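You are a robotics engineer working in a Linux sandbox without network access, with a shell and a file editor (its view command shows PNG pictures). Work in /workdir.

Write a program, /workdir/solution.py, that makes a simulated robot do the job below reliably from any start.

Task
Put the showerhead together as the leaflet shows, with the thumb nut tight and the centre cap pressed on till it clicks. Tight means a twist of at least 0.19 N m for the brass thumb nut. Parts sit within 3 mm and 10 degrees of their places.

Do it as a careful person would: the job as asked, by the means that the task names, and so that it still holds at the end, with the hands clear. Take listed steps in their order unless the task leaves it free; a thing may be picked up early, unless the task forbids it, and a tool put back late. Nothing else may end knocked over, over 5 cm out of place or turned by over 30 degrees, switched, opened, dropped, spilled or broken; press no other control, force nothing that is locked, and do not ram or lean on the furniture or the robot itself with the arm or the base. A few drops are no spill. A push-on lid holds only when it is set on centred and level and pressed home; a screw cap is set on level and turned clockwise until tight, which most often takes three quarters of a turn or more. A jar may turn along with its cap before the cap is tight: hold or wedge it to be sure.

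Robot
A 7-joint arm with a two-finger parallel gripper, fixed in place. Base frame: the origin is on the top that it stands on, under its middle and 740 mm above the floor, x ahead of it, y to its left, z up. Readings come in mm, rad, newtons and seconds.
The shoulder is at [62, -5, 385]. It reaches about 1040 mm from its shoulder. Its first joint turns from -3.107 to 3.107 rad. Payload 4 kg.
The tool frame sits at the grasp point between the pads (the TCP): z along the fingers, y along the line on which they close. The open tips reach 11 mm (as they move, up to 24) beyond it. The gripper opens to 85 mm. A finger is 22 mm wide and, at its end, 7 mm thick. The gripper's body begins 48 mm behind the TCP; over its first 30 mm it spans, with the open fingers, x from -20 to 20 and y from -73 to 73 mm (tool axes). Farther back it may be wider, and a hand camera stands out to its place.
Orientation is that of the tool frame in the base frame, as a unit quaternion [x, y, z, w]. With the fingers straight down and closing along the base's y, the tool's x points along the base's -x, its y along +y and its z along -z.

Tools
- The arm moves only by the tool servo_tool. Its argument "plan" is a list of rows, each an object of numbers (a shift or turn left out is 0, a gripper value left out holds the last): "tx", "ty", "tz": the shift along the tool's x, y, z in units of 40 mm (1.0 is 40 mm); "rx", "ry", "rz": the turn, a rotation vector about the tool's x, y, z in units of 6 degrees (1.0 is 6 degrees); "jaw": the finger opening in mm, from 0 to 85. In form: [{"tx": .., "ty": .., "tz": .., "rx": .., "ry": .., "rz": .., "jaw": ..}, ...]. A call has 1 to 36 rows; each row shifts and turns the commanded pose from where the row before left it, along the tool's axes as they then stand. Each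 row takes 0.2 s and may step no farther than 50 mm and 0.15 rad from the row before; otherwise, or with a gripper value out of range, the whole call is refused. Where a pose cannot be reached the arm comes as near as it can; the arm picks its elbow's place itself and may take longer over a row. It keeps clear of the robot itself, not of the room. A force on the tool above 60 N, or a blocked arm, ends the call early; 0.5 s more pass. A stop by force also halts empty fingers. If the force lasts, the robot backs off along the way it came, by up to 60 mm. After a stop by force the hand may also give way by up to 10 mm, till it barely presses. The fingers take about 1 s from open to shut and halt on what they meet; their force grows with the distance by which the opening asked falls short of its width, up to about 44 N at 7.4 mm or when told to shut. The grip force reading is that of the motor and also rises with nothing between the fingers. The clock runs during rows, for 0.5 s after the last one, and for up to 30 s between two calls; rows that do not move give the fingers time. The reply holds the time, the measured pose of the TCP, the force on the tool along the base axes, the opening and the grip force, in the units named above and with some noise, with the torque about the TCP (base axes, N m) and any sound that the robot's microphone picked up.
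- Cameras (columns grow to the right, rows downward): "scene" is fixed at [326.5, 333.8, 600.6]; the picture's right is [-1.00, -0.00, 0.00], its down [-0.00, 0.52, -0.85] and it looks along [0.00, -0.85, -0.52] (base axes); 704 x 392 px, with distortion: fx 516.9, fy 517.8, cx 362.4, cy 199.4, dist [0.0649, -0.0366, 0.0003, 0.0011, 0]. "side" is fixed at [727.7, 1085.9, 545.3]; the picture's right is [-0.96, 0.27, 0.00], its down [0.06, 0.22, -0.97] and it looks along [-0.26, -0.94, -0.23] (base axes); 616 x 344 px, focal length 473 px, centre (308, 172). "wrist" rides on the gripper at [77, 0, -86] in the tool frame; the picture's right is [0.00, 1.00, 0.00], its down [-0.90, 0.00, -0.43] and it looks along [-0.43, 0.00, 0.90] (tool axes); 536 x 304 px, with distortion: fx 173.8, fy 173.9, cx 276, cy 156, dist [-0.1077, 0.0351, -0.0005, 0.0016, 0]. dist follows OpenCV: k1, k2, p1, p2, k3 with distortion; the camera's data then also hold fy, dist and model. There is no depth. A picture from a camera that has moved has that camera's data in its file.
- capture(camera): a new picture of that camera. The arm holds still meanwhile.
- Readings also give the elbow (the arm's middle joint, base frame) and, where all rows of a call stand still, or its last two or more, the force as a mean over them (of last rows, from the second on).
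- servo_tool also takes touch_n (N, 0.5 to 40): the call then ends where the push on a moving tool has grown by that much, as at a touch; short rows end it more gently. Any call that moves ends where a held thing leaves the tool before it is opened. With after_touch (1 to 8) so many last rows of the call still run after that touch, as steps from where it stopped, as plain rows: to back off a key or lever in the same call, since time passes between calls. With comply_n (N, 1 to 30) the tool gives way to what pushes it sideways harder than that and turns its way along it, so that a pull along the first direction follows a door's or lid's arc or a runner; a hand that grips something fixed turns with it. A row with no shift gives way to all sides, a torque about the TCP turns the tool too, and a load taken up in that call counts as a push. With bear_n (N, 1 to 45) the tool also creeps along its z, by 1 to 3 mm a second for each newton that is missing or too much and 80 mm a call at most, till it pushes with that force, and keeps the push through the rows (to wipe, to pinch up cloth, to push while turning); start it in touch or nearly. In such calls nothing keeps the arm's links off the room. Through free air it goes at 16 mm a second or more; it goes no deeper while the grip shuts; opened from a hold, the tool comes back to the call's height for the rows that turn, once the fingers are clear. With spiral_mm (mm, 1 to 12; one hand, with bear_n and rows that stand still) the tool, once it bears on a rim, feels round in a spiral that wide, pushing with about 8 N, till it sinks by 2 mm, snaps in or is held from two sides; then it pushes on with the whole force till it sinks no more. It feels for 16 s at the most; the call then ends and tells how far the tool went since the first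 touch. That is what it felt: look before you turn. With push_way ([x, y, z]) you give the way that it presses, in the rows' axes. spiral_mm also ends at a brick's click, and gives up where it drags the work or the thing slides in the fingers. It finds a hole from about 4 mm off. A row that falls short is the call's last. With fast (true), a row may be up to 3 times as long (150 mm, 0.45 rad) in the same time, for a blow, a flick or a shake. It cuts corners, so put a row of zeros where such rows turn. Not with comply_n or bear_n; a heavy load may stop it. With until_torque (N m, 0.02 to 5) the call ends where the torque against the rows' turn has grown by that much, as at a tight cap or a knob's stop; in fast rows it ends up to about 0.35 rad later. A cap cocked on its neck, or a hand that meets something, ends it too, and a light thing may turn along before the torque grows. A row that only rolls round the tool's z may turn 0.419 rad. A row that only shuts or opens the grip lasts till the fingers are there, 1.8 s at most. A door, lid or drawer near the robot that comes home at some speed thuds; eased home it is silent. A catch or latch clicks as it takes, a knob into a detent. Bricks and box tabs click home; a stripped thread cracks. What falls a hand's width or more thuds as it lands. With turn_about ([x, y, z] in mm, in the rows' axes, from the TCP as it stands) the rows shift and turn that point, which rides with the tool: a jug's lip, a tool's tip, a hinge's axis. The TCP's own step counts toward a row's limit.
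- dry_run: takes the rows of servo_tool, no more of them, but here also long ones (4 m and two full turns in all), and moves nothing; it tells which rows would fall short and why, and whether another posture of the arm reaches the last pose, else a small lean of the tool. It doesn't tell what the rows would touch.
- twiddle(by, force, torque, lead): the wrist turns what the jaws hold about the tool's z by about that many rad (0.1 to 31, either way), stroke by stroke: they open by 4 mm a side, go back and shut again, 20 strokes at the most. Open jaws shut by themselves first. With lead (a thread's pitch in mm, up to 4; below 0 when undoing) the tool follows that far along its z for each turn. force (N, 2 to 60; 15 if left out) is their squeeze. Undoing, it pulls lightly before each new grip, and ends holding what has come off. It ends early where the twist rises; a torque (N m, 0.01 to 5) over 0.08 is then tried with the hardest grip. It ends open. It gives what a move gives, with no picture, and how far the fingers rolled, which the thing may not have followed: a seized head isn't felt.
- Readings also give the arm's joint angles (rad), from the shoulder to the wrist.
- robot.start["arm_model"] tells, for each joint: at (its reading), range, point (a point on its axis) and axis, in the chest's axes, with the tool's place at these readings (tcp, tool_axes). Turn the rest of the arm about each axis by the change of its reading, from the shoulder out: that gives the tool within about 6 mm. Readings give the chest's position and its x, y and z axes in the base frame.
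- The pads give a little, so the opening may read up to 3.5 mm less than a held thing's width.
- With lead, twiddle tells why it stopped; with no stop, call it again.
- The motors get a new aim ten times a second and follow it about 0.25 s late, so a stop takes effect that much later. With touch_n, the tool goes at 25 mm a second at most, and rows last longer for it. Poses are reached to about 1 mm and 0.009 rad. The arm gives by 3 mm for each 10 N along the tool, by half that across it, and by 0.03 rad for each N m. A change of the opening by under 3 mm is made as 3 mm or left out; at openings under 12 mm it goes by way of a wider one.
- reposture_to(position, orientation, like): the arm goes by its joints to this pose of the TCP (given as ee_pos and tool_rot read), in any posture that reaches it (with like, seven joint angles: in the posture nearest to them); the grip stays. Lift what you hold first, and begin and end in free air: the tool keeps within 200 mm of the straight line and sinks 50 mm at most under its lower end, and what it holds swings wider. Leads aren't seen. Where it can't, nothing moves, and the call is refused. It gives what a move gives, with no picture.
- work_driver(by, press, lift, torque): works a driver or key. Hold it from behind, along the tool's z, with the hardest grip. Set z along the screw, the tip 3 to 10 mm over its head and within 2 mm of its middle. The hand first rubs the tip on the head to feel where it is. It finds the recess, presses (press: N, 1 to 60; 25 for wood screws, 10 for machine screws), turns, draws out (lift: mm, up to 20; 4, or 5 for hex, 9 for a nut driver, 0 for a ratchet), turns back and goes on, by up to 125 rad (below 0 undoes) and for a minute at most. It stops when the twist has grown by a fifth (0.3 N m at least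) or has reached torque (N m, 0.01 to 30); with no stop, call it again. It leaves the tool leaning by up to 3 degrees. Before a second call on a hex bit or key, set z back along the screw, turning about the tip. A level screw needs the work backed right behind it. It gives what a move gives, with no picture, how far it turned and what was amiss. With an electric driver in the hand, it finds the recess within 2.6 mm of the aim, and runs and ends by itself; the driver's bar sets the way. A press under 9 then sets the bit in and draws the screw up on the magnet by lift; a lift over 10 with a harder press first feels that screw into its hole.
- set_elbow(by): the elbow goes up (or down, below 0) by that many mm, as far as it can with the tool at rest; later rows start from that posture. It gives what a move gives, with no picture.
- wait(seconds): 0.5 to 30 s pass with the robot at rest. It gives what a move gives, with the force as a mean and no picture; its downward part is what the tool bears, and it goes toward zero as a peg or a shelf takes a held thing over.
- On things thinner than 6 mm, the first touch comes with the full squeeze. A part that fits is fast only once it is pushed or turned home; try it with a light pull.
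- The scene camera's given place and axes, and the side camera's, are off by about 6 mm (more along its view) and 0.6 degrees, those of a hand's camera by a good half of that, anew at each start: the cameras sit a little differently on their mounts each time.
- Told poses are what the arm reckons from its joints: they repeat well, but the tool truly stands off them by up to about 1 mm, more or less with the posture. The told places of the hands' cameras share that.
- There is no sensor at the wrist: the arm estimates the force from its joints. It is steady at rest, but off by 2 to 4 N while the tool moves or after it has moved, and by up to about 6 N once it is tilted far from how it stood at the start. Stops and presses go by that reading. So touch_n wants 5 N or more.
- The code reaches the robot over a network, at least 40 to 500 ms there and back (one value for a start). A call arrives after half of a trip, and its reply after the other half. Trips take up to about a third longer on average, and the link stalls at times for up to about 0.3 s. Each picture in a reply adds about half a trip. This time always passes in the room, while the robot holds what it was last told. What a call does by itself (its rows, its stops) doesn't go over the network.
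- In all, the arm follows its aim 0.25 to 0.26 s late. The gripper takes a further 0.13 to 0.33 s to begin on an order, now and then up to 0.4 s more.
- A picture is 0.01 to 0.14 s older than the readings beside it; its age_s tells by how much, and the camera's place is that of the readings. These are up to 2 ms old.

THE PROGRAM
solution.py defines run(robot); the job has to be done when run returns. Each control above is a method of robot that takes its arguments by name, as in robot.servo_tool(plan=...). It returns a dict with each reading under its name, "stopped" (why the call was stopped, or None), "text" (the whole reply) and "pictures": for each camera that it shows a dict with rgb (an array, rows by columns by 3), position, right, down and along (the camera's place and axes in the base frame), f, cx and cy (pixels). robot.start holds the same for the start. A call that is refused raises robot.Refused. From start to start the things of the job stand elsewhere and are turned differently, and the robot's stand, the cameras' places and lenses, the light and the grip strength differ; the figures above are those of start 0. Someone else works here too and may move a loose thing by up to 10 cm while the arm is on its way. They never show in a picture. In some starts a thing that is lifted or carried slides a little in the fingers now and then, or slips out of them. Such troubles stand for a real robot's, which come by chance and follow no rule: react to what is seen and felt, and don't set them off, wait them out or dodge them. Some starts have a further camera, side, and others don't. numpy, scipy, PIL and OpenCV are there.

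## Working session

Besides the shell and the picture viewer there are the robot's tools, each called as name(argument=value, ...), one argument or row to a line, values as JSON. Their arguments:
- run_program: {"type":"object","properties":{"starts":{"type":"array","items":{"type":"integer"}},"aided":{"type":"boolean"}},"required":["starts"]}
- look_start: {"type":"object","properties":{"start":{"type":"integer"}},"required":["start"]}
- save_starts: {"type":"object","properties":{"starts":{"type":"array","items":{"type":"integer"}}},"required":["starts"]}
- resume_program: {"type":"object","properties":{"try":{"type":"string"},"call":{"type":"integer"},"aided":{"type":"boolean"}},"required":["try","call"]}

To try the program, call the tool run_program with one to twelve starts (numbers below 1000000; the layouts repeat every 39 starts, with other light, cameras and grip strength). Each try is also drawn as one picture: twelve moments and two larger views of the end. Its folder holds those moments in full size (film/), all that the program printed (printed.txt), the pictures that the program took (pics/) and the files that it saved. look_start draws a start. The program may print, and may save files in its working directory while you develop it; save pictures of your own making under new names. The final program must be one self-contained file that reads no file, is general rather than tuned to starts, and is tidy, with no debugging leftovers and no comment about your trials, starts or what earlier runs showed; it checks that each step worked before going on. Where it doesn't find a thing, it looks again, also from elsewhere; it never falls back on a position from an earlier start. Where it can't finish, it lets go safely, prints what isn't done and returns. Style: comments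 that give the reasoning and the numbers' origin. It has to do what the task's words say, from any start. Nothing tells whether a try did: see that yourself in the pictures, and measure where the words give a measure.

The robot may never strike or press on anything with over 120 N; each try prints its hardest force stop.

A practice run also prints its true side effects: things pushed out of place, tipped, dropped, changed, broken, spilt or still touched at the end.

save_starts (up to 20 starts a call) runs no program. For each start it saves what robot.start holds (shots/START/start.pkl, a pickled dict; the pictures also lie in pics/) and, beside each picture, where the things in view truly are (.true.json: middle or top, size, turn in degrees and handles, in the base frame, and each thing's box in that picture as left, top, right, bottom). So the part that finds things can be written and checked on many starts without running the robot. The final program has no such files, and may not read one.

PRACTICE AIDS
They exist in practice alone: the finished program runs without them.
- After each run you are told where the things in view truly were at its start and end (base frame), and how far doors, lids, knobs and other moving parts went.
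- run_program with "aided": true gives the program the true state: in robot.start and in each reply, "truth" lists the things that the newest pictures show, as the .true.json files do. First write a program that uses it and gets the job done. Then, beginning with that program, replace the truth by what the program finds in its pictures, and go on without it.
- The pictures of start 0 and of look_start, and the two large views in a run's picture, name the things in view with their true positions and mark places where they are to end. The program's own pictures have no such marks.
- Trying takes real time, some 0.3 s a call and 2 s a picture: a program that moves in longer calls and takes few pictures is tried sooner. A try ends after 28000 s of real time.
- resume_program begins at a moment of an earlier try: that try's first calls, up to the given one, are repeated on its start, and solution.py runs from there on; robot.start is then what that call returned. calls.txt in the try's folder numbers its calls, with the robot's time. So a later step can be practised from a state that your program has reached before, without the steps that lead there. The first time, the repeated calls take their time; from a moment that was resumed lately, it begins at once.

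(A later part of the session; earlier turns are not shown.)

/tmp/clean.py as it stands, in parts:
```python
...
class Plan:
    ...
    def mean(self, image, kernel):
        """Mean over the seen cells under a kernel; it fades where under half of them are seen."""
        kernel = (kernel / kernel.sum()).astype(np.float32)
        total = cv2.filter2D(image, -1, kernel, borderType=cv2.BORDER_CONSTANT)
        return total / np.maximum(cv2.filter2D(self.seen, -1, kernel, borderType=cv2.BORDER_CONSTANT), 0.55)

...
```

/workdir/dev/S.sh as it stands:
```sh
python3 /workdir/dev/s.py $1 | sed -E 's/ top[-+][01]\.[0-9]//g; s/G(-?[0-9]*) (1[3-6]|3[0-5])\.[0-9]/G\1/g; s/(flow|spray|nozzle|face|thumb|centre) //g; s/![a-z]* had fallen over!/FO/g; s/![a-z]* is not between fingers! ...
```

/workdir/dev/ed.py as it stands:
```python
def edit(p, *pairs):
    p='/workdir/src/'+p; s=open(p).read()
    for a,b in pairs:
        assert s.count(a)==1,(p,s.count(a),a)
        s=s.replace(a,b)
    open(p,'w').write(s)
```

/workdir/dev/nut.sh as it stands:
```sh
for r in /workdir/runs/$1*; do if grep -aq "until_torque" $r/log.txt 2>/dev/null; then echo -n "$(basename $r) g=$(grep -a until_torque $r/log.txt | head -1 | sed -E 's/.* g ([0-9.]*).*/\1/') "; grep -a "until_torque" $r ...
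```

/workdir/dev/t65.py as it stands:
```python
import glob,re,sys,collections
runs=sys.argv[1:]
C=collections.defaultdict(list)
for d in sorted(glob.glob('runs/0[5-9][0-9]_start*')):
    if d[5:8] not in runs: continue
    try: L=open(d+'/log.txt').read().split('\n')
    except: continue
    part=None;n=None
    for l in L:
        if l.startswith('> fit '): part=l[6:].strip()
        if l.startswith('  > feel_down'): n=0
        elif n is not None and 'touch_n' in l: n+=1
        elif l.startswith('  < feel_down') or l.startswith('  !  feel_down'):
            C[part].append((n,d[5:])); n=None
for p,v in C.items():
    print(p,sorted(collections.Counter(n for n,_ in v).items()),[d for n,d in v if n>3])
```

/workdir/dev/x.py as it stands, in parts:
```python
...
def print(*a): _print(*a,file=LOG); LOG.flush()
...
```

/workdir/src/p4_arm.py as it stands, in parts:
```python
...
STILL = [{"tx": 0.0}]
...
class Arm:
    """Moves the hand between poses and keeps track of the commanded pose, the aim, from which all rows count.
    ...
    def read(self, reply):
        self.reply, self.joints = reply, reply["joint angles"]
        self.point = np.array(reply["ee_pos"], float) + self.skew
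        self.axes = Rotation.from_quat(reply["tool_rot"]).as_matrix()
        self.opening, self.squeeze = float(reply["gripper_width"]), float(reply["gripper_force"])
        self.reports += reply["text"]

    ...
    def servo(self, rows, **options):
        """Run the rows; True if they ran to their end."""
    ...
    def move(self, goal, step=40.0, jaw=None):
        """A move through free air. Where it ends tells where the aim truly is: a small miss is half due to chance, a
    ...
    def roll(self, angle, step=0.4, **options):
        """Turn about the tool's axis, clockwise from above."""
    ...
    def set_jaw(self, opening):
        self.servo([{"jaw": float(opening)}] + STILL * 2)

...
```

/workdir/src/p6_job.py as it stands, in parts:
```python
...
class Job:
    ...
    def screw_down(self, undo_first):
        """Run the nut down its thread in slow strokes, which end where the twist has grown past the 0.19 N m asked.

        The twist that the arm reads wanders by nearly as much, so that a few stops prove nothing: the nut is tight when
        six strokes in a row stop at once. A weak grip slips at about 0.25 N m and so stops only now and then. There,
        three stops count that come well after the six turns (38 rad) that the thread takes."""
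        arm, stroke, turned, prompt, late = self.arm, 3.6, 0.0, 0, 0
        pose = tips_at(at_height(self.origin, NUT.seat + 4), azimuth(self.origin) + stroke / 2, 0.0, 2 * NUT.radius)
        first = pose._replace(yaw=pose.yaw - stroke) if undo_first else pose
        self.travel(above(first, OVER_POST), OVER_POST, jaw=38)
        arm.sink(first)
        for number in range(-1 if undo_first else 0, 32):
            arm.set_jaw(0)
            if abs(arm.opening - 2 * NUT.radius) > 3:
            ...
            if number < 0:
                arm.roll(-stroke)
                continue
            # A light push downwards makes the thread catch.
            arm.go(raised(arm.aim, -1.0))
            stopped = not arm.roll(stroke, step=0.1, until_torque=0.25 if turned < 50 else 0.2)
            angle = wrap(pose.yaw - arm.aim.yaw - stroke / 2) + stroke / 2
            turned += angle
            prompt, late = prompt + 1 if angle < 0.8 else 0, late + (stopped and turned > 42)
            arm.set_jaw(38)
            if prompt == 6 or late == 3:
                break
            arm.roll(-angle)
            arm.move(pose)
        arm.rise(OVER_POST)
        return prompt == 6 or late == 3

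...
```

run_program(
  starts=[193,194,195,196,197,198,199,219,220,221,222,223],
)

```text
start 193: the program ran to its end; ended at 706 s after 338 calls; force stops 0; side effects: none; picture: runs/071_start193/film.png
truly, at the start (base frame, mm): green flow limiter middle [266.0, -293.0, 10.0], turned -121.0 degrees; black seal middle [440.0, -81.0, 20.0], turned 11.0 degrees; orange rotor middle [785.0, -182.0, 5.0], turned -16.0 degrees; white spray chamber middle [497.0, -281.0, 11.0], turned -167.0 degrees; blue nozzle mat middle [363.0, -96.0, 25.0], turned 31.0 degrees; chrome face plate middle [286.0, -111.0, 22.0], turned -4.0 degrees; brass thumb nut middle [707.0, -94.0, 5.0], turned -180.0 degrees; white centre cap middle [723.0, 28.0, 7.0], turned 66.0 degrees; leaflet middle [383.0, 145.0, 133.0], turned -16.0 degrees; oak peg board middle [363.0, -96.0, 13.0], turned 11.0 degrees
truly, at the end (base frame, mm): green flow limiter middle [559.0, -137.0, 41.0], turned -14.0 degrees; black seal middle [550.0, -150.0, 39.0], turned 56.0 degrees; orange rotor middle [550.0, -150.0, 55.0], turned -10.0 degrees; white spray chamber middle [550.0, -150.0, 53.0], turned -148.0 degrees; blue nozzle mat middle [550.0, -150.0, 68.0], turned 51.0 degrees; chrome face plate middle [550.0, -150.0, 70.0], turned -36.0 degrees; brass thumb nut middle [550.0, -150.0, 77.0], turned 121.0 degrees; white centre cap middle [550.0, -150.0, 90.0], turned 52.0 degrees; oak peg board middle [363.0, -96.0, 13.0], turned 11.0 degrees; leaflet middle [383.0, 145.0, 133.0], turned -16.0 degrees
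The showerhead is put together.

start 194: the program ran to its end; ended at 617 s after 351 calls; force stops 0; side effects: none; picture: runs/071_start194/film.png
truly, at the start (base frame, mm): green flow limiter middle [210.0, -352.0, 10.0], turned -70.0 degrees; black seal middle [211.0, -696.0, 20.0], turned 123.0 degrees; orange rotor middle [408.0, -369.0, 5.0], turned -42.0 degrees; white spray chamber middle [139.0, -380.0, 11.0], turned 66.0 degrees; blue nozzle mat middle [254.0, -761.0, 25.0], turned 143.0 degrees; chrome face plate middle [296.0, -827.0, 22.0], turned 108.0 degrees; brass thumb nut middle [70.0, -319.0, 5.0], turned 154.0 degrees; white centre cap middle [-55.0, -484.0, 7.0], turned -160.0 degrees
truly, at the end (base frame, mm): green flow limiter middle [196.0, -498.0, 41.0], turned 177.0 degrees; black seal middle [212.0, -494.0, 39.0], turned -122.0 degrees; orange rotor middle [212.0, -495.0, 55.0], turned -72.0 degrees; white spray chamber middle [213.0, -495.0, 53.0], turned 19.0 degrees; blue nozzle mat middle [212.0, -495.0, 68.0], turned -174.0 degrees; chrome face plate middle [212.0, -495.0, 70.0], turned 96.0 degrees; brass thumb nut middle [212.0, -495.0, 77.0], turned 130.0 degrees; white centre cap middle [212.0, -495.0, 90.0], turned -165.0 degrees; oak peg board middle [254.0, -762.0, 13.0], turned 123.0 degrees; leaflet middle [-64.0, -709.0, 133.0], turned 135.0 degrees
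The showerhead is put together.

start 195: the program ran to its end; ended at 663 s after 334 calls; force stops 0; side effects: none; picture: runs/071_start195/film.png
truly, at the start (base frame, mm): green flow limiter middle [392.0, -426.0, 10.0], turned 19.0 degrees; black seal middle [332.0, -507.0, 20.0], turned 113.0 degrees; orange rotor middle [294.0, -393.0, 5.0], turned -46.0 degrees; white spray chamber middle [74.0, -309.0, 11.0], turned 171.0 degrees; blue nozzle mat middle [362.0, -579.0, 25.0], turned 133.0 degrees; chrome face plate middle [392.0, -650.0, 22.0], turned 98.0 degrees; brass thumb nut middle [200.0, -216.0, 5.0], turned -126.0 degrees; white centre cap middle [202.0, -302.0, 7.0], turned -97.0 degrees; leaflet middle [-7.0, -686.0, 133.0], turned 119.0 degrees; oak peg board middle [362.0, -579.0, 13.0], turned 113.0 degrees
truly, at the end (base frame, mm): green flow limiter middle [197.0, -427.0, 41.0], turned -95.0 degrees; black seal middle [213.0, -425.0, 39.0], turned -132.0 degrees; orange rotor middle [212.0, -424.0, 55.0], turned -100.0 degrees; white spray chamber middle [212.0, -424.0, 53.0], turned -144.0 degrees; blue nozzle mat middle [212.0, -424.0, 68.0], turned 98.0 degrees; chrome face plate middle [212.0, -424.0, 70.0], turned 97.0 degrees; brass thumb nut middle [212.0, -424.0, 77.0], turned -164.0 degrees; white centre cap middle [212.0, -424.0, 90.0], turned -121.0 degrees; oak peg board middle [362.0, -579.0, 13.0], turned 113.0 degrees; leaflet middle [-7.0, -686.0, 133.0], turned 119.0 degrees
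The showerhead is put together.

start 196: the program ran to its end; ended at 621 s after 325 calls; force stops 0; side effects: none; picture: runs/071_start196/film.png
truly, at the start (base frame, mm): green flow limiter middle [414.0, -684.0, 10.0], turned -140.0 degrees; black seal middle [422.0, -532.0, 20.0], turned 137.0 degrees; orange rotor middle [502.0, -389.0, 5.0], turned -79.0 degrees; white spray chamber middle [32.0, -421.0, 11.0], turned 83.0 degrees; blue nozzle mat middle [479.0, -584.0, 25.0], turned 157.0 degrees; chrome face plate middle [537.0, -637.0, 22.0], turned 122.0 degrees; brass thumb nut middle [350.0, -285.0, 5.0], turned 107.0 degrees; white centre cap middle [174.0, -365.0, 7.0], turned -16.0 degrees; oak peg board middle [479.0, -584.0, 13.0], turned 137.0 degrees; leaflet middle [170.0, -740.0, 133.0], turned 119.0 degrees
truly, at the end (base frame, mm): green flow limiter middle [339.0, -427.0, 41.0], turned -65.0 degrees; black seal middle [354.0, -424.0, 39.0], turned 152.0 degrees; orange rotor middle [354.0, -424.0, 55.0], turned -107.0 degrees; white spray chamber middle [354.0, -424.0, 53.0], turned 122.0 degrees; blue nozzle mat middle [354.0, -424.0, 68.0], turned -173.0 degrees; chrome face plate middle [354.0, -424.0, 70.0], turned 98.0 degrees; brass thumb nut middle [354.0, -424.0, 77.0], turned 58.0 degrees; white centre cap middle [354.0, -424.0, 90.0], turned 46.0 degrees; oak peg board middle [479.0, -584.0, 13.0], turned 138.0 degrees; leaflet middle [170.0, -740.0, 133.0], turned 119.0 degrees
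The showerhead is put together.

start 197: the program ran to its end; ended at 620 s after 331 calls; force stops 0; side effects: none; picture: runs/071_start197/film.png
truly, at the start (base frame, mm): green flow limiter middle [108.0, -489.0, 10.0], turned 130.0 degrees; black seal middle [160.0, -719.0, 20.0], turned 166.0 degrees; orange rotor middle [227.0, -358.0, 5.0], turned 105.0 degrees; white spray chamber middle [42.0, -462.0, 11.0], turned 86.0 degrees; blue nozzle mat middle [236.0, -738.0, 25.0], turned -174.0 degrees; chrome face plate middle [312.0, -757.0, 22.0], turned 151.0 degrees; brass thumb nut middle [202.0, -489.0, 5.0], turned 108.0 degrees; white centre cap middle [-51.0, -381.0, 7.0], turned -12.0 degrees; kitchen roll middle [-467.0, -467.0, 115.0], turned 135.0 degrees
truly, at the end (base frame, mm): green flow limiter middle [197.0, -569.0, 41.0], turned 124.0 degrees; black seal middle [212.0, -566.0, 39.0], turned -125.0 degrees; orange rotor middle [212.0, -566.0, 55.0], turned 90.0 degrees; white spray chamber middle [212.0, -565.0, 53.0], turned 125.0 degrees; blue nozzle mat middle [212.0, -566.0, 68.0], turned -171.0 degrees; chrome face plate middle [213.0, -566.0, 70.0], turned -172.0 degrees; brass thumb nut middle [212.0, -566.0, 77.0], turned 36.0 degrees; white centre cap middle [212.0, -566.0, 90.0], turned 18.0 degrees; oak peg board middle [236.0, -738.0, 13.0], turned 166.0 degrees; leaflet middle [29.0, -886.0, 133.0], turned 125.0 degrees
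The showerhead is put together.

start 198: the program ran to its end; ended at 610 s after 349 calls; force stops 0; side effects: none; picture: runs/071_start198/film.png
truly, at the start (base frame, mm): green flow limiter middle [406.0, -453.0, 10.0], turned 119.0 degrees; black seal middle [308.0, -583.0, 20.0], turned 146.0 degrees; orange rotor middle [518.0, -592.0, 5.0], turned -90.0 degrees; white spray chamber middle [75.0, -258.0, 11.0], turned 36.0 degrees; blue nozzle mat middle [373.0, -627.0, 25.0], turned 166.0 degrees; chrome face plate middle [437.0, -671.0, 22.0], turned 131.0 degrees; brass thumb nut middle [175.0, -370.0, 5.0], turned 173.0 degrees; white centre cap middle [393.0, -341.0, 7.0], turned 0.0 degrees; leaflet middle [29.0, -655.0, 133.0], turned 156.0 degrees; oak peg board middle [373.0, -627.0, 13.0], turned 146.0 degrees
truly, at the end (base frame, mm): green flow limiter middle [303.0, -462.0, 41.0], turned -2.0 degrees; black seal middle [318.0, -459.0, 39.0], turned 161.0 degrees; orange rotor middle [318.0, -459.0, 55.0], turned -103.0 degrees; white spray chamber middle [319.0, -459.0, 53.0], turned 60.0 degrees; blue nozzle mat middle [318.0, -459.0, 68.0], turned -169.0 degrees; chrome face plate middle [318.0, -459.0, 70.0], turned 102.0 degrees; brass thumb nut middle [318.0, -459.0, 77.0], turned -157.0 degrees; white centre cap middle [318.0, -459.0, 90.0], turned -15.0 degrees; oak peg board middle [373.0, -627.0, 13.0], turned 146.0 degrees; leaflet middle [29.0, -655.0, 133.0], turned 156.0 degrees
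The showerhead is put together.

start 199: the program ran to its end; ended at 651 s after 333 calls; force stops 0; side effects: none; picture: runs/071_start199/film.png
truly, at the start (base frame, mm): green flow limiter middle [293.0, -359.0, 10.0], turned -73.0 degrees; black seal middle [358.0, -602.0, 20.0], turned 120.0 degrees; orange rotor middle [489.0, -548.0, 5.0], turned 133.0 degrees; white spray chamber middle [388.0, -352.0, 11.0], turned 114.0 degrees; blue nozzle mat middle [397.0, -669.0, 25.0], turned 140.0 degrees; chrome face plate middle [436.0, -737.0, 22.0], turned 105.0 degrees; brass thumb nut middle [208.0, -365.0, 5.0], turned 54.0 degrees; white centre cap middle [114.0, -313.0, 7.0], turned 27.0 degrees; oak peg board middle [397.0, -669.0, 13.0], turned 120.0 degrees
truly, at the end (base frame, mm): green flow limiter middle [303.0, -462.0, 41.0], turned 96.0 degrees; black seal middle [319.0, -459.0, 39.0], turned 148.0 degrees; orange rotor middle [319.0, -460.0, 55.0], turned 123.0 degrees; white spray chamber middle [319.0, -459.0, 53.0], turned 97.0 degrees; blue nozzle mat middle [318.0, -459.0, 68.0], turned 96.0 degrees; chrome face plate middle [318.0, -459.0, 70.0], turned 96.0 degrees; brass thumb nut middle [318.0, -459.0, 77.0], turned -11.0 degrees; white centre cap middle [318.0, -459.0, 90.0], turned 45.0 degrees; oak peg board middle [397.0, -669.0, 13.0], turned 120.0 degrees; leaflet middle [35.0, -691.0, 133.0], turned 131.0 degrees
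The showerhead is put together.

start 219: the program ran to its end; ended at 622 s after 320 calls; force stops 0; side effects: none; picture: runs/071_start219/film.png
truly, at the start (base frame, mm): green flow limiter middle [274.0, 441.0, 10.0], turned 43.0 degrees; black seal middle [400.0, 422.0, 20.0], turned -92.0 degrees; orange rotor middle [355.0, 739.0, 5.0], turned 118.0 degrees; white spray chamber middle [265.0, 157.0, 11.0], turned 78.0 degrees; blue nozzle mat middle [403.0, 500.0, 25.0], turned -72.0 degrees; chrome face plate middle [405.0, 578.0, 22.0], turned -107.0 degrees; brass thumb nut middle [204.0, 440.0, 5.0], turned -126.0 degrees; white centre cap middle [152.0, 380.0, 7.0], turned -89.0 degrees; oak peg board middle [403.0, 500.0, 13.0], turned -92.0 degrees; leaflet middle [573.0, 310.0, 133.0], turned -86.0 degrees
truly, at the end (base frame, mm): green flow limiter middle [263.0, 342.0, 41.0], turned -25.0 degrees; black seal middle [250.0, 349.0, 39.0], turned -62.0 degrees; orange rotor middle [250.0, 350.0, 55.0], turned 107.0 degrees; white spray chamber middle [250.0, 350.0, 53.0], turned 112.0 degrees; blue nozzle mat middle [250.0, 350.0, 68.0], turned -126.0 degrees; chrome face plate middle [250.0, 350.0, 70.0], turned -126.0 degrees; brass thumb nut middle [250.0, 350.0, 77.0], turned -160.0 degrees; white centre cap middle [250.0, 350.0, 90.0], turned -149.0 degrees; oak peg board middle [403.0, 500.0, 13.0], turned -92.0 degrees; leaflet middle [573.0, 310.0, 133.0], turned -86.0 degrees
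The showerhead is put together.

start 220: the program ran to its end; ended at 727 s after 364 calls; force stops 0; side effects: none; picture: runs/071_start220/film.png
truly, at the start (base frame, mm): green flow limiter middle [277.0, -797.0, 10.0], turned -149.0 degrees; black seal middle [297.0, -614.0, 20.0], turned 143.0 degrees; orange rotor middle [351.0, -394.0, 5.0], turned 178.0 degrees; white spray chamber middle [198.0, -321.0, 11.0], turned -46.0 degrees; blue nozzle mat middle [359.0, -661.0, 25.0], turned 163.0 degrees; chrome face plate middle [421.0, -709.0, 22.0], turned 128.0 degrees; brass thumb nut middle [43.0, -427.0, 5.0], turned -56.0 degrees; white centre cap middle [-20.0, -439.0, 7.0], turned -150.0 degrees; leaflet middle [-1.0, -759.0, 133.0], turned 125.0 degrees
truly, at the end (base frame, mm): green flow limiter middle [197.0, -498.0, 41.0], turned -64.0 degrees; black seal middle [213.0, -495.0, 39.0], turned -88.0 degrees; orange rotor middle [213.0, -495.0, 55.0], turned 158.0 degrees; white spray chamber middle [212.0, -495.0, 53.0], turned -58.0 degrees; blue nozzle mat middle [212.0, -495.0, 68.0], turned -177.0 degrees; chrome face plate middle [212.0, -495.0, 70.0], turned 96.0 degrees; brass thumb nut middle [212.0, -495.0, 77.0], turned -41.0 degrees; white centre cap middle [212.0, -495.0, 90.0], turned -128.0 degrees; oak peg board middle [359.0, -661.0, 13.0], turned 143.0 degrees; leaflet middle [-1.0, -759.0, 133.0], turned 125.0 degrees
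The showerhead is put together.

start 221: the program ran to its end; ended at 632 s after 328 calls; force stops 0; side effects: none; picture: runs/071_start221/film.png
truly, at the start (base frame, mm): green flow limiter middle [338.0, -532.0, 10.0], turned -148.0 degrees; black seal middle [314.0, -616.0, 20.0], turned 136.0 degrees; orange rotor middle [390.0, -425.0, 5.0], turned 25.0 degrees; white spray chamber middle [204.0, -405.0, 11.0], turned 76.0 degrees; blue nozzle mat middle [370.0, -671.0, 25.0], turned 156.0 degrees; chrome face plate middle [426.0, -725.0, 22.0], turned 121.0 degrees; brass thumb nut middle [59.0, -277.0, 5.0], turned 175.0 degrees; white centre cap middle [23.0, -430.0, 7.0], turned 108.0 degrees; kitchen roll middle [-431.0, -432.0, 115.0], turned 135.0 degrees; leaflet middle [88.0, -786.0, 133.0], turned 142.0 degrees
truly, at the end (base frame, mm): green flow limiter middle [233.0, -534.0, 41.0], turned 102.0 degrees; black seal middle [248.0, -530.0, 39.0], turned -129.0 degrees; orange rotor middle [248.0, -531.0, 55.0], turned 5.0 degrees; white spray chamber middle [248.0, -530.0, 53.0], turned 41.0 degrees; blue nozzle mat middle [248.0, -530.0, 68.0], turned -175.0 degrees; chrome face plate middle [248.0, -530.0, 70.0], turned 96.0 degrees; brass thumb nut middle [248.0, -530.0, 77.0], turned 158.0 degrees; white centre cap middle [248.0, -530.0, 90.0], turned 126.0 degrees; oak peg board middle [370.0, -671.0, 13.0], turned 136.0 degrees; leaflet middle [88.0, -786.0, 133.0], turned 142.0 degrees
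The showerhead is put together.

start 222: the program ran to its end; ended at 593 s after 323 calls; force stops 0; side effects: none; picture: runs/071_start222/film.png
truly, at the start (base frame, mm): green flow limiter middle [120.0, -337.0, 10.0], turned 174.0 degrees; black seal middle [369.0, -517.0, 20.0], turned 112.0 degrees; orange rotor middle [263.0, -230.0, 5.0], turned 169.0 degrees; white spray chamber middle [147.0, -241.0, 11.0], turned 170.0 degrees; blue nozzle mat middle [399.0, -589.0, 25.0], turned 132.0 degrees; chrome face plate middle [429.0, -661.0, 22.0], turned 97.0 degrees; brass thumb nut middle [296.0, -164.0, 5.0], turned -143.0 degrees; white centre cap middle [3.0, -249.0, 7.0], turned 161.0 degrees; oak peg board middle [399.0, -589.0, 13.0], turned 112.0 degrees
truly, at the end (base frame, mm): green flow limiter middle [232.0, -392.0, 41.0], turned -158.0 degrees; black seal middle [248.0, -389.0, 39.0], turned 151.0 degrees; orange rotor middle [248.0, -389.0, 55.0], turned 163.0 degrees; white spray chamber middle [247.0, -389.0, 53.0], turned 174.0 degrees; blue nozzle mat middle [248.0, -389.0, 68.0], turned 99.0 degrees; chrome face plate middle [248.0, -389.0, 70.0], turned 99.0 degrees; brass thumb nut middle [248.0, -389.0, 77.0], turned 163.0 degrees; white centre cap middle [248.0, -389.0, 90.0], turned -159.0 degrees; leaflet middle [-43.0, -562.0, 133.0], turned 143.0 degrees; oak peg board middle [399.0, -589.0, 13.0], turned 112.0 degrees
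The showerhead is put together.

start 223: the program ran to its end; ended at 698 s after 359 calls; force stops 0; side effects: none; picture: runs/071_start223/film.png
truly, at the start (base frame, mm): green flow limiter middle [253.0, -300.0, 10.0], turned -87.0 degrees; black seal middle [340.0, -461.0, 20.0], turned 110.0 degrees; orange rotor middle [197.0, -339.0, 5.0], turned -64.0 degrees; white spray chamber middle [66.0, -271.0, 11.0], turned -61.0 degrees; blue nozzle mat middle [366.0, -535.0, 25.0], turned 130.0 degrees; chrome face plate middle [393.0, -608.0, 22.0], turned 95.0 degrees; brass thumb nut middle [132.0, -525.0, 5.0], turned -20.0 degrees; white centre cap middle [81.0, -509.0, 7.0], turned 120.0 degrees; leaflet middle [56.0, -705.0, 133.0], turned 129.0 degrees; oak peg board middle [366.0, -535.0, 13.0], turned 110.0 degrees
truly, at the end (base frame, mm): green flow limiter middle [197.0, -427.0, 41.0], turned -174.0 degrees; black seal middle [213.0, -424.0, 39.0], turned -140.0 degrees; orange rotor middle [212.0, -425.0, 55.0], turned -104.0 degrees; white spray chamber middle [212.0, -424.0, 53.0], turned -41.0 degrees; blue nozzle mat middle [212.0, -424.0, 68.0], turned 101.0 degrees; chrome face plate middle [212.0, -424.0, 70.0], turned 99.0 degrees; brass thumb nut middle [212.0, -424.0, 77.0], turned -79.0 degrees; white centre cap middle [212.0, -424.0, 90.0], turned 116.0 degrees; oak peg board middle [366.0, -534.0, 13.0], turned 110.0 degrees; leaflet middle [56.0, -705.0, 133.0], turned 129.0 degrees
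The showerhead is put together.
```

```bash
cd /workdir; sh dev/S.sh 071 520 | grep -v "^==" | sed -E 's/ \| /|/g'; python3 dev/t65.py 071; sh dev/nut.sh 071 | grep -v '^$' | cut -c1-200
```

```text
   limi: G 32.5|seal: G 37.1|roto: G8 MOVED G12 50.0|cham: G 43.2|mat: G 64.3|plat: G-4 68.0|nut: G 79.7 screwT|cap: G <snap> 83.1 83.1
   limi: G NB G 33.0|seal: G 36.9|roto: G 50.0|cham: G 52.5 42.9|mat: G16 69.0 63.7|plat: G28 67.9|nut: G 79.6 screwT|cap: G 89.0 <snap> 83.0 83.0
   limi: G 33.2|seal: G 37.4|roto: G 49.7|cham: G 43.2|mat: G 63.9|plat: G4 68.9|nut: G-4 79.5 screwT|cap: G <snap> 82.9 82.7
   limi: G12 31.4|seal: G 36.8|roto: G 49.9|cham: G 42.8|mat: G4 64.1|plat: G16 87.7 68.6|nut: G 79.2 screwT|cap: G <snap> 82.9 82.7
   limi: G 32.3|seal: G4 36.7|roto: G 58.6 47.3|cham: G 52.4 43.2|mat: G8 69.2 63.8|plat: G16 69.0|nut: G 79.3 screwT|cap: G 83.9 <snap> 82.3
   limi: G 31.8|seal: G 36.8|roto: G8 70.3 50.2|cham: G-4 42.8|mat: G 65.4|plat: G12 69.9|nut: G 79.2 screwT|cap: G <snap> 82.9 82.7
   limi: G 32.7|seal: G 37.1|roto: G 50.0|cham: G 43.0|mat: G8 63.5|plat: G20 68.2|nut: G 79.5 screwT|cap: G <snap> 83.0 79.8
   limi: G 33.2|seal: G 37.2|roto: G16 49.8|cham: G-4 43.0|mat: G 64.2|plat: G 68.1|nut: G 79.3 screwT|cap: G 84.3 <snap> 83.1
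   limi: G20 30.8|seal: G 37.4|roto: G 49.9|cham: G 42.8|mat: G4 64.4|plat: G16 68.3|nut: G 79.5 screwT|cap: REPOS G 84.2 <snap> 79.6
   limi: G 31.4|seal: G 36.9|roto: G 50.0|cham: G 42.8|mat: G4 69.5 64.3|plat: G20 68.3|nut: G 78.9 screwT|cap: G <snap> 82.7 79.0
   limi: G 32.4|seal: G 37.0|roto: G 49.7|cham: G-4 43.0|mat: G 69.6 64.4|plat: G8 68.1|nut: G 79.0 screwT|cap: G-4 <snap> 82.8 82.7
   limi: G 32.1|seal: G 37.3|roto: G 49.9|cham: G-4 52.3 43.2|mat: G 69.2 64.0|plat: G 68.8|nut: G 81.0 81.1 81.1 81.1 81.3 81.1 81.2 81.0 80.8 screwT|cap: G 83.9 <snap> 82.7
flow limiter [(1, 12)] []
seal [(1, 12)] []
rotor [(1, 10), (2, 2)] []
spray chamber [(1, 9), (2, 3)] []
nozzle mat [(1, 7), (2, 5)] []
face plate [(1, 11), (2, 1)] []
thumb nut [(1, 11), (9, 1)] ['071_start223']
centre cap [(1, 11), (2, 1)] []
071_start193 g=32.8 - - - R25 - - - - - - R4 R26 R3 R3 R4 R4 R4 R3 
071_start194 g=38.8 - - R15 - - - - - R4 - - R36 R7 R2 R3 R3 R3 R3 
071_start195 g=38.6 - - R29 - R23 - - - R20 - - - - R22 R7 R3 
071_start196 g=43.3 - - - - - - - - - - R23 R4 R2 R4 R3 R3 R3 
071_start197 g=32.2 - - - - - - - - - - R14 R7 R4 R3 R3 R3 R3 
071_start198 g=32.9 - R28 - R15 R6 R31 R3 R29 - R24 - R3 - - R32 R7 R2 R2 R3 R3 R3 
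071_start199 g=21.6 - - - - - R16 - R12 - - - R14 - R4 R3 R9 R3 R4 R4 
071_start219 g=40.9 - - - - - - - - R36 - R22 R3 R3 R3 R2 R3 R3 
071_start220 g=20.8 R22 - - R17 - - - - R10 - R5 - - R4 R3 R5 R12 R7 R7 R2 R3 R17 R2 R2 
071_start221 g=28.8 R20 - - - R17 - R18 - - - - - R3 R9 R3 R3 R3 R3 
071_start222 g=40.2 - - - - - - - - - - R20 R3 R3 R3 R3 R3 R3 
071_start223 g=44.2 - - - R5 - - R33 - - - - R28 R2 R3 R3 R3 R3 R3 
```

```bash
cd /workdir && cat dev/nut.sh; for r in 054 057 063 064 065 067 069 070 071; do sh dev/nut.sh $r; done | grep -v '^$' > /tmp/nuts.txt; python3 - <<'EOF'
for l in open('/tmp/nuts.txt'):
    t=l.split()
    if len(t)<5: continue
    a=[3.6 if x=='-' else int(x[1:])*0.1 if x[0]=='R' and x[1:].isdigit() else None for x in t[2:]]
    if None in a: print('?',l.strip()); continue
    six=len(a)>=6 and all(x<=0.9 for x in a[-6:])
    k=len(a)
    while k and a[k-1]<=0.9: k-=1
    s=sum(a[:k])
    if not six or s>42: print(t[0],t[1],f'{s:.1f}', 'six' if six else 'LATE', ' '.join(t[2:]))
EOF
```

```text
for r in /workdir/runs/$1*; do if grep -aq "until_torque" $r/log.txt 2>/dev/null; then echo -n "$(basename $r) g=$(grep -a until_torque $r/log.txt | head -1 | sed -E 's/.* g ([0-9.]*).*/\1/') "; grep -a "until_torque" $r/log.txt | sed -E "s/.*until_torque': ([0-9.]*)\}(.*)/\2/; s/.*stopped in row /R/; s/: the .*//; s/^[^R].*$/-/; s/^$/-/" | tr '\n' ' ' | cut -c1-300; echo; fi; done
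054_start101 g=27.1 44.6 LATE - - - R31 - - - - - - R27 R3 - R2 R23 R3 R2
054_start102 g=21.9 38.9 LATE - - - R4 R3 - - - - R22 - - - R5 R5 R5
054_start103 g=22.9 37.5 LATE - - - - - - - - - - R15 R3 R6 R3
054_start104 g=32.6 38.0 LATE - - - - - - - - - - R20 R4 R5 R7
054_start105 g=28.7 38.7 LATE R25 - - - - - - - R12 - - R26 R2 R3 R5
054_start106 g=21.0 38.3 LATE - - - R9 - - - - - - R11 R3 - R2 R3 R7
054_start107 g=35.8 37.9 LATE - R36 - - - - - - - - R19 R2 R3 R2
054_start108 g=36.7 37.9 LATE - R6 - R12 R23 - - R10 - - - R23 - R17 R4 R5 R8
054_start109 g=32.5 38.4 LATE - - - - - - - - - - R24 R3 R3 R4
054_start110 g=36.8 38.5 LATE - - - - - - - - - R12 - R13 R3 R3 R3
054_start111 g=43.1 37.7 LATE R3 R31 - - - R36 R8 R23 - - - - R24 R3 R3 R3
054_start112 g=22.4 38.8 LATE - - R12 - - - - - - - - R6 R10 R7 R7 R3
057_start113 g=31.4 39.2 LATE R15 R31 R24 - - - - - - R18 - - R4 R12 R3 R3 R3
057_start114 g=25.3 38.2 LATE - - - - - - - - - R5 - R17 R4 R5 R5
057_start115 g=31.7 38.5 LATE R11 - R25 - - - - R18 - - R3 - R16 R24 R3 R8 R3
057_start116 g=37.7 37.4 LATE - - - - - - - - - - R14 R4 R3 R3
057_start117 g=25.3 37.7 LATE - - - - - - - - - - R17 R4 R5 R2
057_start118 g=31.5 38.9 LATE R14 R28 - - - - - R20 R22 - R23 - R11 R6 R3 R10 R4 R2 R3
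057_start119 g=31.8 38.6 LATE - - - - - - R11 - - - - R15 R7 R3 R3
057_start120 g=40.6 38.9 LATE - - R10 - - - - - R26 R18 R29 - R18 R3 R3 R3
057_start121 g=27.7 38.4 LATE - - - - - - - - - - R24 R3 R3 R3
057_start122 g=38.4 38.2 LATE - - - - - - - R23 - - R35 R3 R3 R3
057_start123 g=41.2 38.4 LATE - - - - - R3 - - - - - R11 R10 R4 R3 R2
063_start125 g=28.8 38.5 LATE - R36 - R6 - R4 R8 - - - R36 - R7 - R7 R3 R3
063_start126 g=28.2 37.8 LATE - R17 - R33 - R14 R36 - - - - R4 R22 R8 R8 R3
063_start127 g=20.3 46.0 LATE - R12 - - R8 R5 - R28 - - - R28 - - R3 R32 R8 R12
063_start128 g=39.9 43.6 LATE R17 R6 - R4 R14 - - - R5 R8 R9 - - - R36 - - R13 R2 R2 R2
063_start129 g=32.7 37.9 LATE - R23 - - - - R36 - R32 - - R4 R3 R7
063_start130 g=28.5 37.6 LATE - - - - - - - - - - R16 R4 R3 R5
063_start131 g=39.8 38.4 LATE R3 - R6 - R8 - - - R3 R10 - - - - R30 R8 R3 R3
063_start132 g=28.3 40.4 LATE R8 R7 R5 R11 - R23 R14 - - - - - - - - R12 R6 R3 R3
063_start133 g=33.9 39.1 LATE - - - - - - - R5 R28 - R14 - R9 R11 R4 R3 R4
063_start134 g=43.3 38.2 LATE - - - - - - - - - - R22 R2 R2 R2
063_start135 g=24.3 38.5 LATE - - - R35 - - - - - R36 R26 R2 R3 R3
063_start136 g=40.9 38.6 LATE - - - - - - - - - R35 R3 R14 R10 R3 R3 R3
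064_start138 g=29.1 42.2 six R16 - - R19 - - - - - - - R26 R3 R3 R3 R3 R4 R21 R4 R5 R2 R3 R3 R5
064_start144 g=19.7 43.4 LATE R17 - - - - - - - - - - R3 R30 R4 R4 R3 R3 R10 R3
064_start146 g=19.3 43.7 LATE - - - - - - - - - R24 R32 R2 R21 R3 R5 R5 R10 R11 R5 R5
064_start148 g=25.1 43.3 LATE R34 - R11 - - - - - - - - R18 R3 R4 R11 R3 R25 R3 R4
067_start161 g=25.7 41.8 LATE - - - - - - - - - - R26 R15 R3 R4 R10 R3 R4 R2
067_start162 g=21.9 45.3 LATE - - R32 - - - R28 R6 - R27 - - R34 R2 - R3 R3 R8
067_start165 g=24.4 45.2 LATE - - - - - - - - - - R19 R3 R4 R6 R2 R3 - R3 R2 R14
069_start11 g=24.9 44.9 LATE R10 - - - - R5 - - R11 - - - R34 R4 R4 - R3 R3 R15
069_start174 g=24.2 41.2 LATE - - - - - R3 - - - - - R10 R3 - R6 R9 R9 R4
070_start182 g=25.0 46.0 LATE - - R19 - - R4 - - - - - R17 R19 R8 R3 R4 R10 R3 R11 R5 R33 R2 R6
070_start186 g=22.0 46.4 LATE - - - - - - - - - - R16 R6 - R4 R3 R3 - R4
070_start192 g=40.7 38.2 LATE - - - - - - - - - - R12 R10 R2 R2 R3 R2 R3
071_start195 g=38.6 45.4 LATE - - R29 - R23 - - - R20 - - - - R22 R7 R3
071_start220 g=20.8 43.8 LATE R22 - - R17 - - - - R10 - R5 - - R4 R3 R5 R12 R7 R7 R2 R3 R17 R2 R2
```

```bash
cd /workdir && python3 - <<'EOF'
exec(open('dev/ed.py').read())
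edit('p6_job.py',("turned > 42","turned > 46"),
("three stops count that come well after the six turns (38 rad) that the thread takes.","three stops count that come after the thread's six turns (39 rad) and one more, in case it caught late."))
EOF
awk 'length>120' src/*.py; ls dev/x_*; grep -n "until_torque" runs/064_start146/log.txt | tail -3 | cut -c1-170; grep -n -A4 "until_torque" runs/064_start146/log.txt | tail -5 | cut -c1-170;  grep -n -A3 "until_torque" runs/064_start144/log.txt | tail -4 | cut -c1-170; cat dev/b.sh
```

```text
dev/x_drop.py
dev/x_drop2.py
dev/x_flip.py
dev/x_from.py
dev/x_mat.py
dev/x_rack.py
dev/x_seal.py
dev/x_t.py
dev/x_tip.py
dev/x_tq.py
569:  #320 t619 servo36 [ 213.27 -353.52   98.79] F [1.2 0.1 0. ] Tz 0.0 w 25.5 g 20.3 J3 -1.27 J7 -0.34 e528 {'until_torque': 0.25} ['stopped in row 11: the torque grew 
575:  #326 t627 servo36 [ 213.47 -353.32   99.29] F [-0.7  0.7  2. ] Tz -0.12 w 25.1 g 20.0 J3 -1.33 J7 0.26 e505 {'until_torque': 0.25} ['stopped in row 5: the torque gr
581:  #332 t635 servo36 [ 213.07 -353.52   99.19] F [-0.2 -0.7 -0.2] Tz -0.17 w 25.1 g 19.9 J3 -1.36 J7 0.23 e496 {'until_torque': 0.25} ['stopped in row 5: the torque gr
581:  #332 t635 servo36 [ 213.07 -353.52   99.19] F [-0.2 -0.7 -0.2] Tz -0.17 w 25.1 g 19.9 J3 -1.36 J7 0.23 e496 {'until_torque': 0.25} ['stopped in row 5: the torque gr
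582-  #333 t636 servo3 [ 213.07 -353.52   99.09] F [ 0.  -0.7 -0.3] Tz -0.17 w 38.4 g 0.0 J3 -1.36 J7 0.23 e496   
583-  #334 t637 servo2 [ 212.87 -353.42  130.59] F [-1.6 -0.7  2.1] Tz -0.1 w 38.4 g 0.1 J3 -1.42 J7 0.26 e517   
584- < screw_down True
585- > feel_top thumb nut 10.00 
518:  #299 t566 servo36 [ 246.49 -390.13   99.42] F [0.2 1.1 1.4] Tz -0.06 w 25.2 g 19.9 J3 -1.24 J7 0.54 e526 {'until_torque': 0.25} ['stopped in row 3: the torque grew 
519-  #300 t567 servo3 [ 246.49 -390.13   99.42] F [0.4 0.4 1.2] Tz -0.01 w 38.5 g 0.0 J3 -1.24 J7 0.54 e526   
520-  #301 t568 servo2 [ 246.49 -389.63  129.92] F [ 1.2  2.1 -0.3] Tz -0.14 w 38.5 g 0.0 J3 -1.29 J7 0.56 e545   
521- < screw_down True
cd /workdir; cat src/p*.py dev/trace.py "$@" > solution.py; python3 -c "import ast;ast.parse(open('solution.py').read())"; python3 -m pyflakes solution.py 2>/dev/null
```

```bash
cd /workdir && cat dev/x_tq.py; ls -d runs/*tq* 2>/dev/null; grep -l "slip\|twist" runs/0[3-5]*/printed.txt 2>/dev/null | head
```

```text
def run(robot):
    arm = Arm(robot); L=open('log.txt','w')
    def tz(): return arm.reply['wrist_torque'][2]
    print(arm.reply['text'])
    for k,(ang,step) in enumerate([(0.1,0.1),(0.1,0.1),(0.2,0.1),(0.2,0.1),(0.3,0.1),(0.3,0.1),(0.3,0.05),(0.6,0.1),(0.2,0.1),(0.2,0.1)]):
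        arm.set_jaw(0); t0=tz()
        arm.roll(ang,step); a=[tz()]
        for _ in range(2): arm.servo(STILL*2); a.append(tz())
        if k==0: print(arm.reply['text'])
        arm.set_jaw(38); b=[tz()]
        arm.servo(STILL*2); b.append(tz())
        print(ang,step,'before',t0,'held',a,'open',b,'diff %.2f'%(np.mean(a[1:])-np.mean(b)),'g',arm.reply['joint angles'][6], 'heard' in arm.reports)
        arm.roll(-ang)
```

```bash
cd /workdir && cat > dev/x_tq2.py <<'EOF'

def run(robot):
    arm = Arm(robot)
    def tz(): return arm.reply['wrist_torque'][2]
    for k,(ang,step) in enumerate([(0.3,0.1),(0.3,0.1),(0.5,0.1),(0.5,0.1),(0.2,0.1),(1.0,0.1)]):
        arm.set_jaw(0); t0=tz(); g=arm.squeeze
        arm.roll(ang,step); a=[tz()]
        for _ in range(4): arm.servo(STILL*2); a.append(tz())
        arm.set_jaw(38); b=[tz()]
        for _ in range(3): arm.servo(STILL*2); b.append(tz())
        print(ang,'g',g,'held',a,'open',b,'diff %.2f'%(np.mean(a[1:])-np.mean(b)))
        arm.roll(-ang)
EOF
sh dev/b.sh dev/x_tq2.py; sed -n 330,335p runs/064_start146/calls.txt
```

```text
330 632.1 s servo_tool
331 632.9 s servo_tool
332 634.8 s servo_tool
333 636.4 s servo_tool
334 637.4 s servo_tool
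335 638.7 s servo_tool
```

resume_program(
  try="runs/064_start146",
  call=333,
)

```text
start 146: the program ran to its end; ended at 714 s after 66 calls; force stops 0; side effects: none; picture: runs/072_start146/film.png
truly, at the start (base frame, mm): green flow limiter middle [349.0, -396.0, 10.0], turned 15.0 degrees; black seal middle [289.0, -530.0, 20.0], turned 146.0 degrees; orange rotor middle [127.0, -467.0, 5.0], turned 42.0 degrees; white spray chamber middle [-113.0, -337.0, 11.0], turned -89.0 degrees; blue nozzle mat middle [354.0, -573.0, 25.0], turned 166.0 degrees; chrome face plate middle [419.0, -616.0, 22.0], turned 131.0 degrees; brass thumb nut middle [153.0, -252.0, 5.0], turned 80.0 degrees; white centre cap middle [70.0, -294.0, 7.0], turned -52.0 degrees; leaflet middle [33.0, -581.0, 133.0], turned 132.0 degrees; oak peg board middle [354.0, -573.0, 13.0], turned 146.0 degrees
truly, at the end (base frame, mm): green flow limiter middle [197.0, -357.0, 41.0], turned -95.0 degrees; black seal middle [213.0, -354.0, 39.0], turned 163.0 degrees; orange rotor middle [212.0, -353.0, 55.0], turned -22.0 degrees; white spray chamber middle [213.0, -354.0, 53.0], turned 36.0 degrees; blue nozzle mat middle [212.0, -353.0, 68.0], turned -177.0 degrees; chrome face plate middle [212.0, -353.0, 70.0], turned 95.0 degrees; brass thumb nut middle [212.0, -353.0, 77.0], turned 2.0 degrees; white centre cap middle [70.0, -294.0, 7.0], turned -52.0 degrees; oak peg board middle [354.0, -573.0, 13.0], turned 146.0 degrees; leaflet middle [33.0, -581.0, 133.0], turned 132.0 degrees
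0.3 g 20.4 held [0.09, 0.1, 0.03, 0.04, 0.04] open [-0.01, -0.01, -0.01, -0.02] diff 0.07
0.3 g 19.7 held [0.0, -0.05, -0.04, -0.05, -0.05] open [-0.07, -0.07, -0.08, -0.08] diff 0.03
0.5 g 20.2 held [0.12, 0.09, 0.09, 0.08, 0.09] open [0.05, 0.06, 0.06, 0.06] diff 0.03
0.5 g 20.3 held [0.06, 0.04, 0.02, 0.02, 0.01] open [-0.02, -0.01, -0.02, -0.02] diff 0.04
0.2 g 20.1 held [0.12, 0.08, 0.08, 0.07, 0.06] open [0.05, 0.05, 0.06, 0.06] diff 0.02
1.0 g 19.8 held [0.01, 0.04, 0.07, 0.07, 0.03] open [0.03, 0.03, 0.04, 0.03] diff 0.02
```

```bash
cd /workdir && cat > dev/x_tq2.py <<'EOF'

def run(robot):
    arm = Arm(robot)
    def tz(): return arm.reply['wrist_torque'][2]
    def nut():
        t=[x for x in robot.capture(camera='wrist').get('truth') or [] if 'nut' in x['name']]
        return t[0] if t else None
    print(nut())
    home=arm.aim
    for th in (0.1,0.15,0.2,0.25,0.3,0.35,0.4):
        out={0:[],38:[]}
        for k in range(8):
            for jaw in (0,38):
                arm.set_jaw(jaw)
                ok=arm.roll(0.5,0.1,until_torque=th)
                out[jaw].append('-' if ok else arm.reply['stopped'].split('row ')[1][0])
                if jaw==0: arm.set_jaw(38)
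                arm.move(home)
        print(th,'closed',''.join(out[0]),'open',''.join(out[38]))
    print(nut())
EOF
sh dev/b.sh dev/x_tq2.py
```

```text
(no output)
```

resume_program(
  try="runs/064_start146",
  call=333,
  aided=true,
)

```text
start 146: the program ran to its end; ended at 1187 s after 394 calls; force stops 0; side effects: none; picture: runs/073_start146/film.png
truly, at the start (base frame, mm): green flow limiter middle [349.0, -396.0, 10.0], turned 15.0 degrees; black seal middle [289.0, -530.0, 20.0], turned 146.0 degrees; orange rotor middle [127.0, -467.0, 5.0], turned 42.0 degrees; white spray chamber middle [-113.0, -337.0, 11.0], turned -89.0 degrees; blue nozzle mat middle [354.0, -573.0, 25.0], turned 166.0 degrees; chrome face plate middle [419.0, -616.0, 22.0], turned 131.0 degrees; brass thumb nut middle [153.0, -252.0, 5.0], turned 80.0 degrees; white centre cap middle [70.0, -294.0, 7.0], turned -52.0 degrees; leaflet middle [33.0, -581.0, 133.0], turned 132.0 degrees; oak peg board middle [354.0, -573.0, 13.0], turned 146.0 degrees
truly, at the end (base frame, mm): black seal middle [213.0, -354.0, 39.0], turned 163.0 degrees; white spray chamber middle [213.0, -354.0, 53.0], turned 36.0 degrees; blue nozzle mat middle [212.0, -353.0, 68.0], turned -177.0 degrees; chrome face plate middle [212.0, -353.0, 70.0], turned 94.0 degrees; brass thumb nut middle [212.0, -353.0, 77.0], turned -5.0 degrees; white centre cap middle [70.0, -294.0, 7.0], turned -52.0 degrees; oak peg board middle [354.0, -573.0, 13.0], turned 146.0 degrees; leaflet middle [33.0, -581.0, 133.0], turned 132.0 degrees
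{'name': 'brass thumb nut', 'centre': [212.0, -353.0, 77.0], 'size': [26.0, 26.0, 10.0], 'yaw': 4.0, 'tilt': 0, 'foot_top_z': [72.0, 82.0]}
0.1 closed 22222222 open -2-4523-
0.15 closed 22222222 open ---4-4--
0.2 closed 33222223 open --34----
0.25 closed -4-3333- open --------
0.3 closed 3---33-- open --------
0.35 closed ---3--43 open --------
0.4 closed 3---5-43 open --------
{'name': 'brass thumb nut', 'centre': [212.0, -353.0, 77.0], 'size': [26.0, 26.0, 10.0], 'yaw': -5.0, 'tilt': 0, 'foot_top_z': [72.0, 82.0]}
```

```bash
cd /workdir && sh dev/b.sh && tail -3 solution.py
```

```text
(no output)
```

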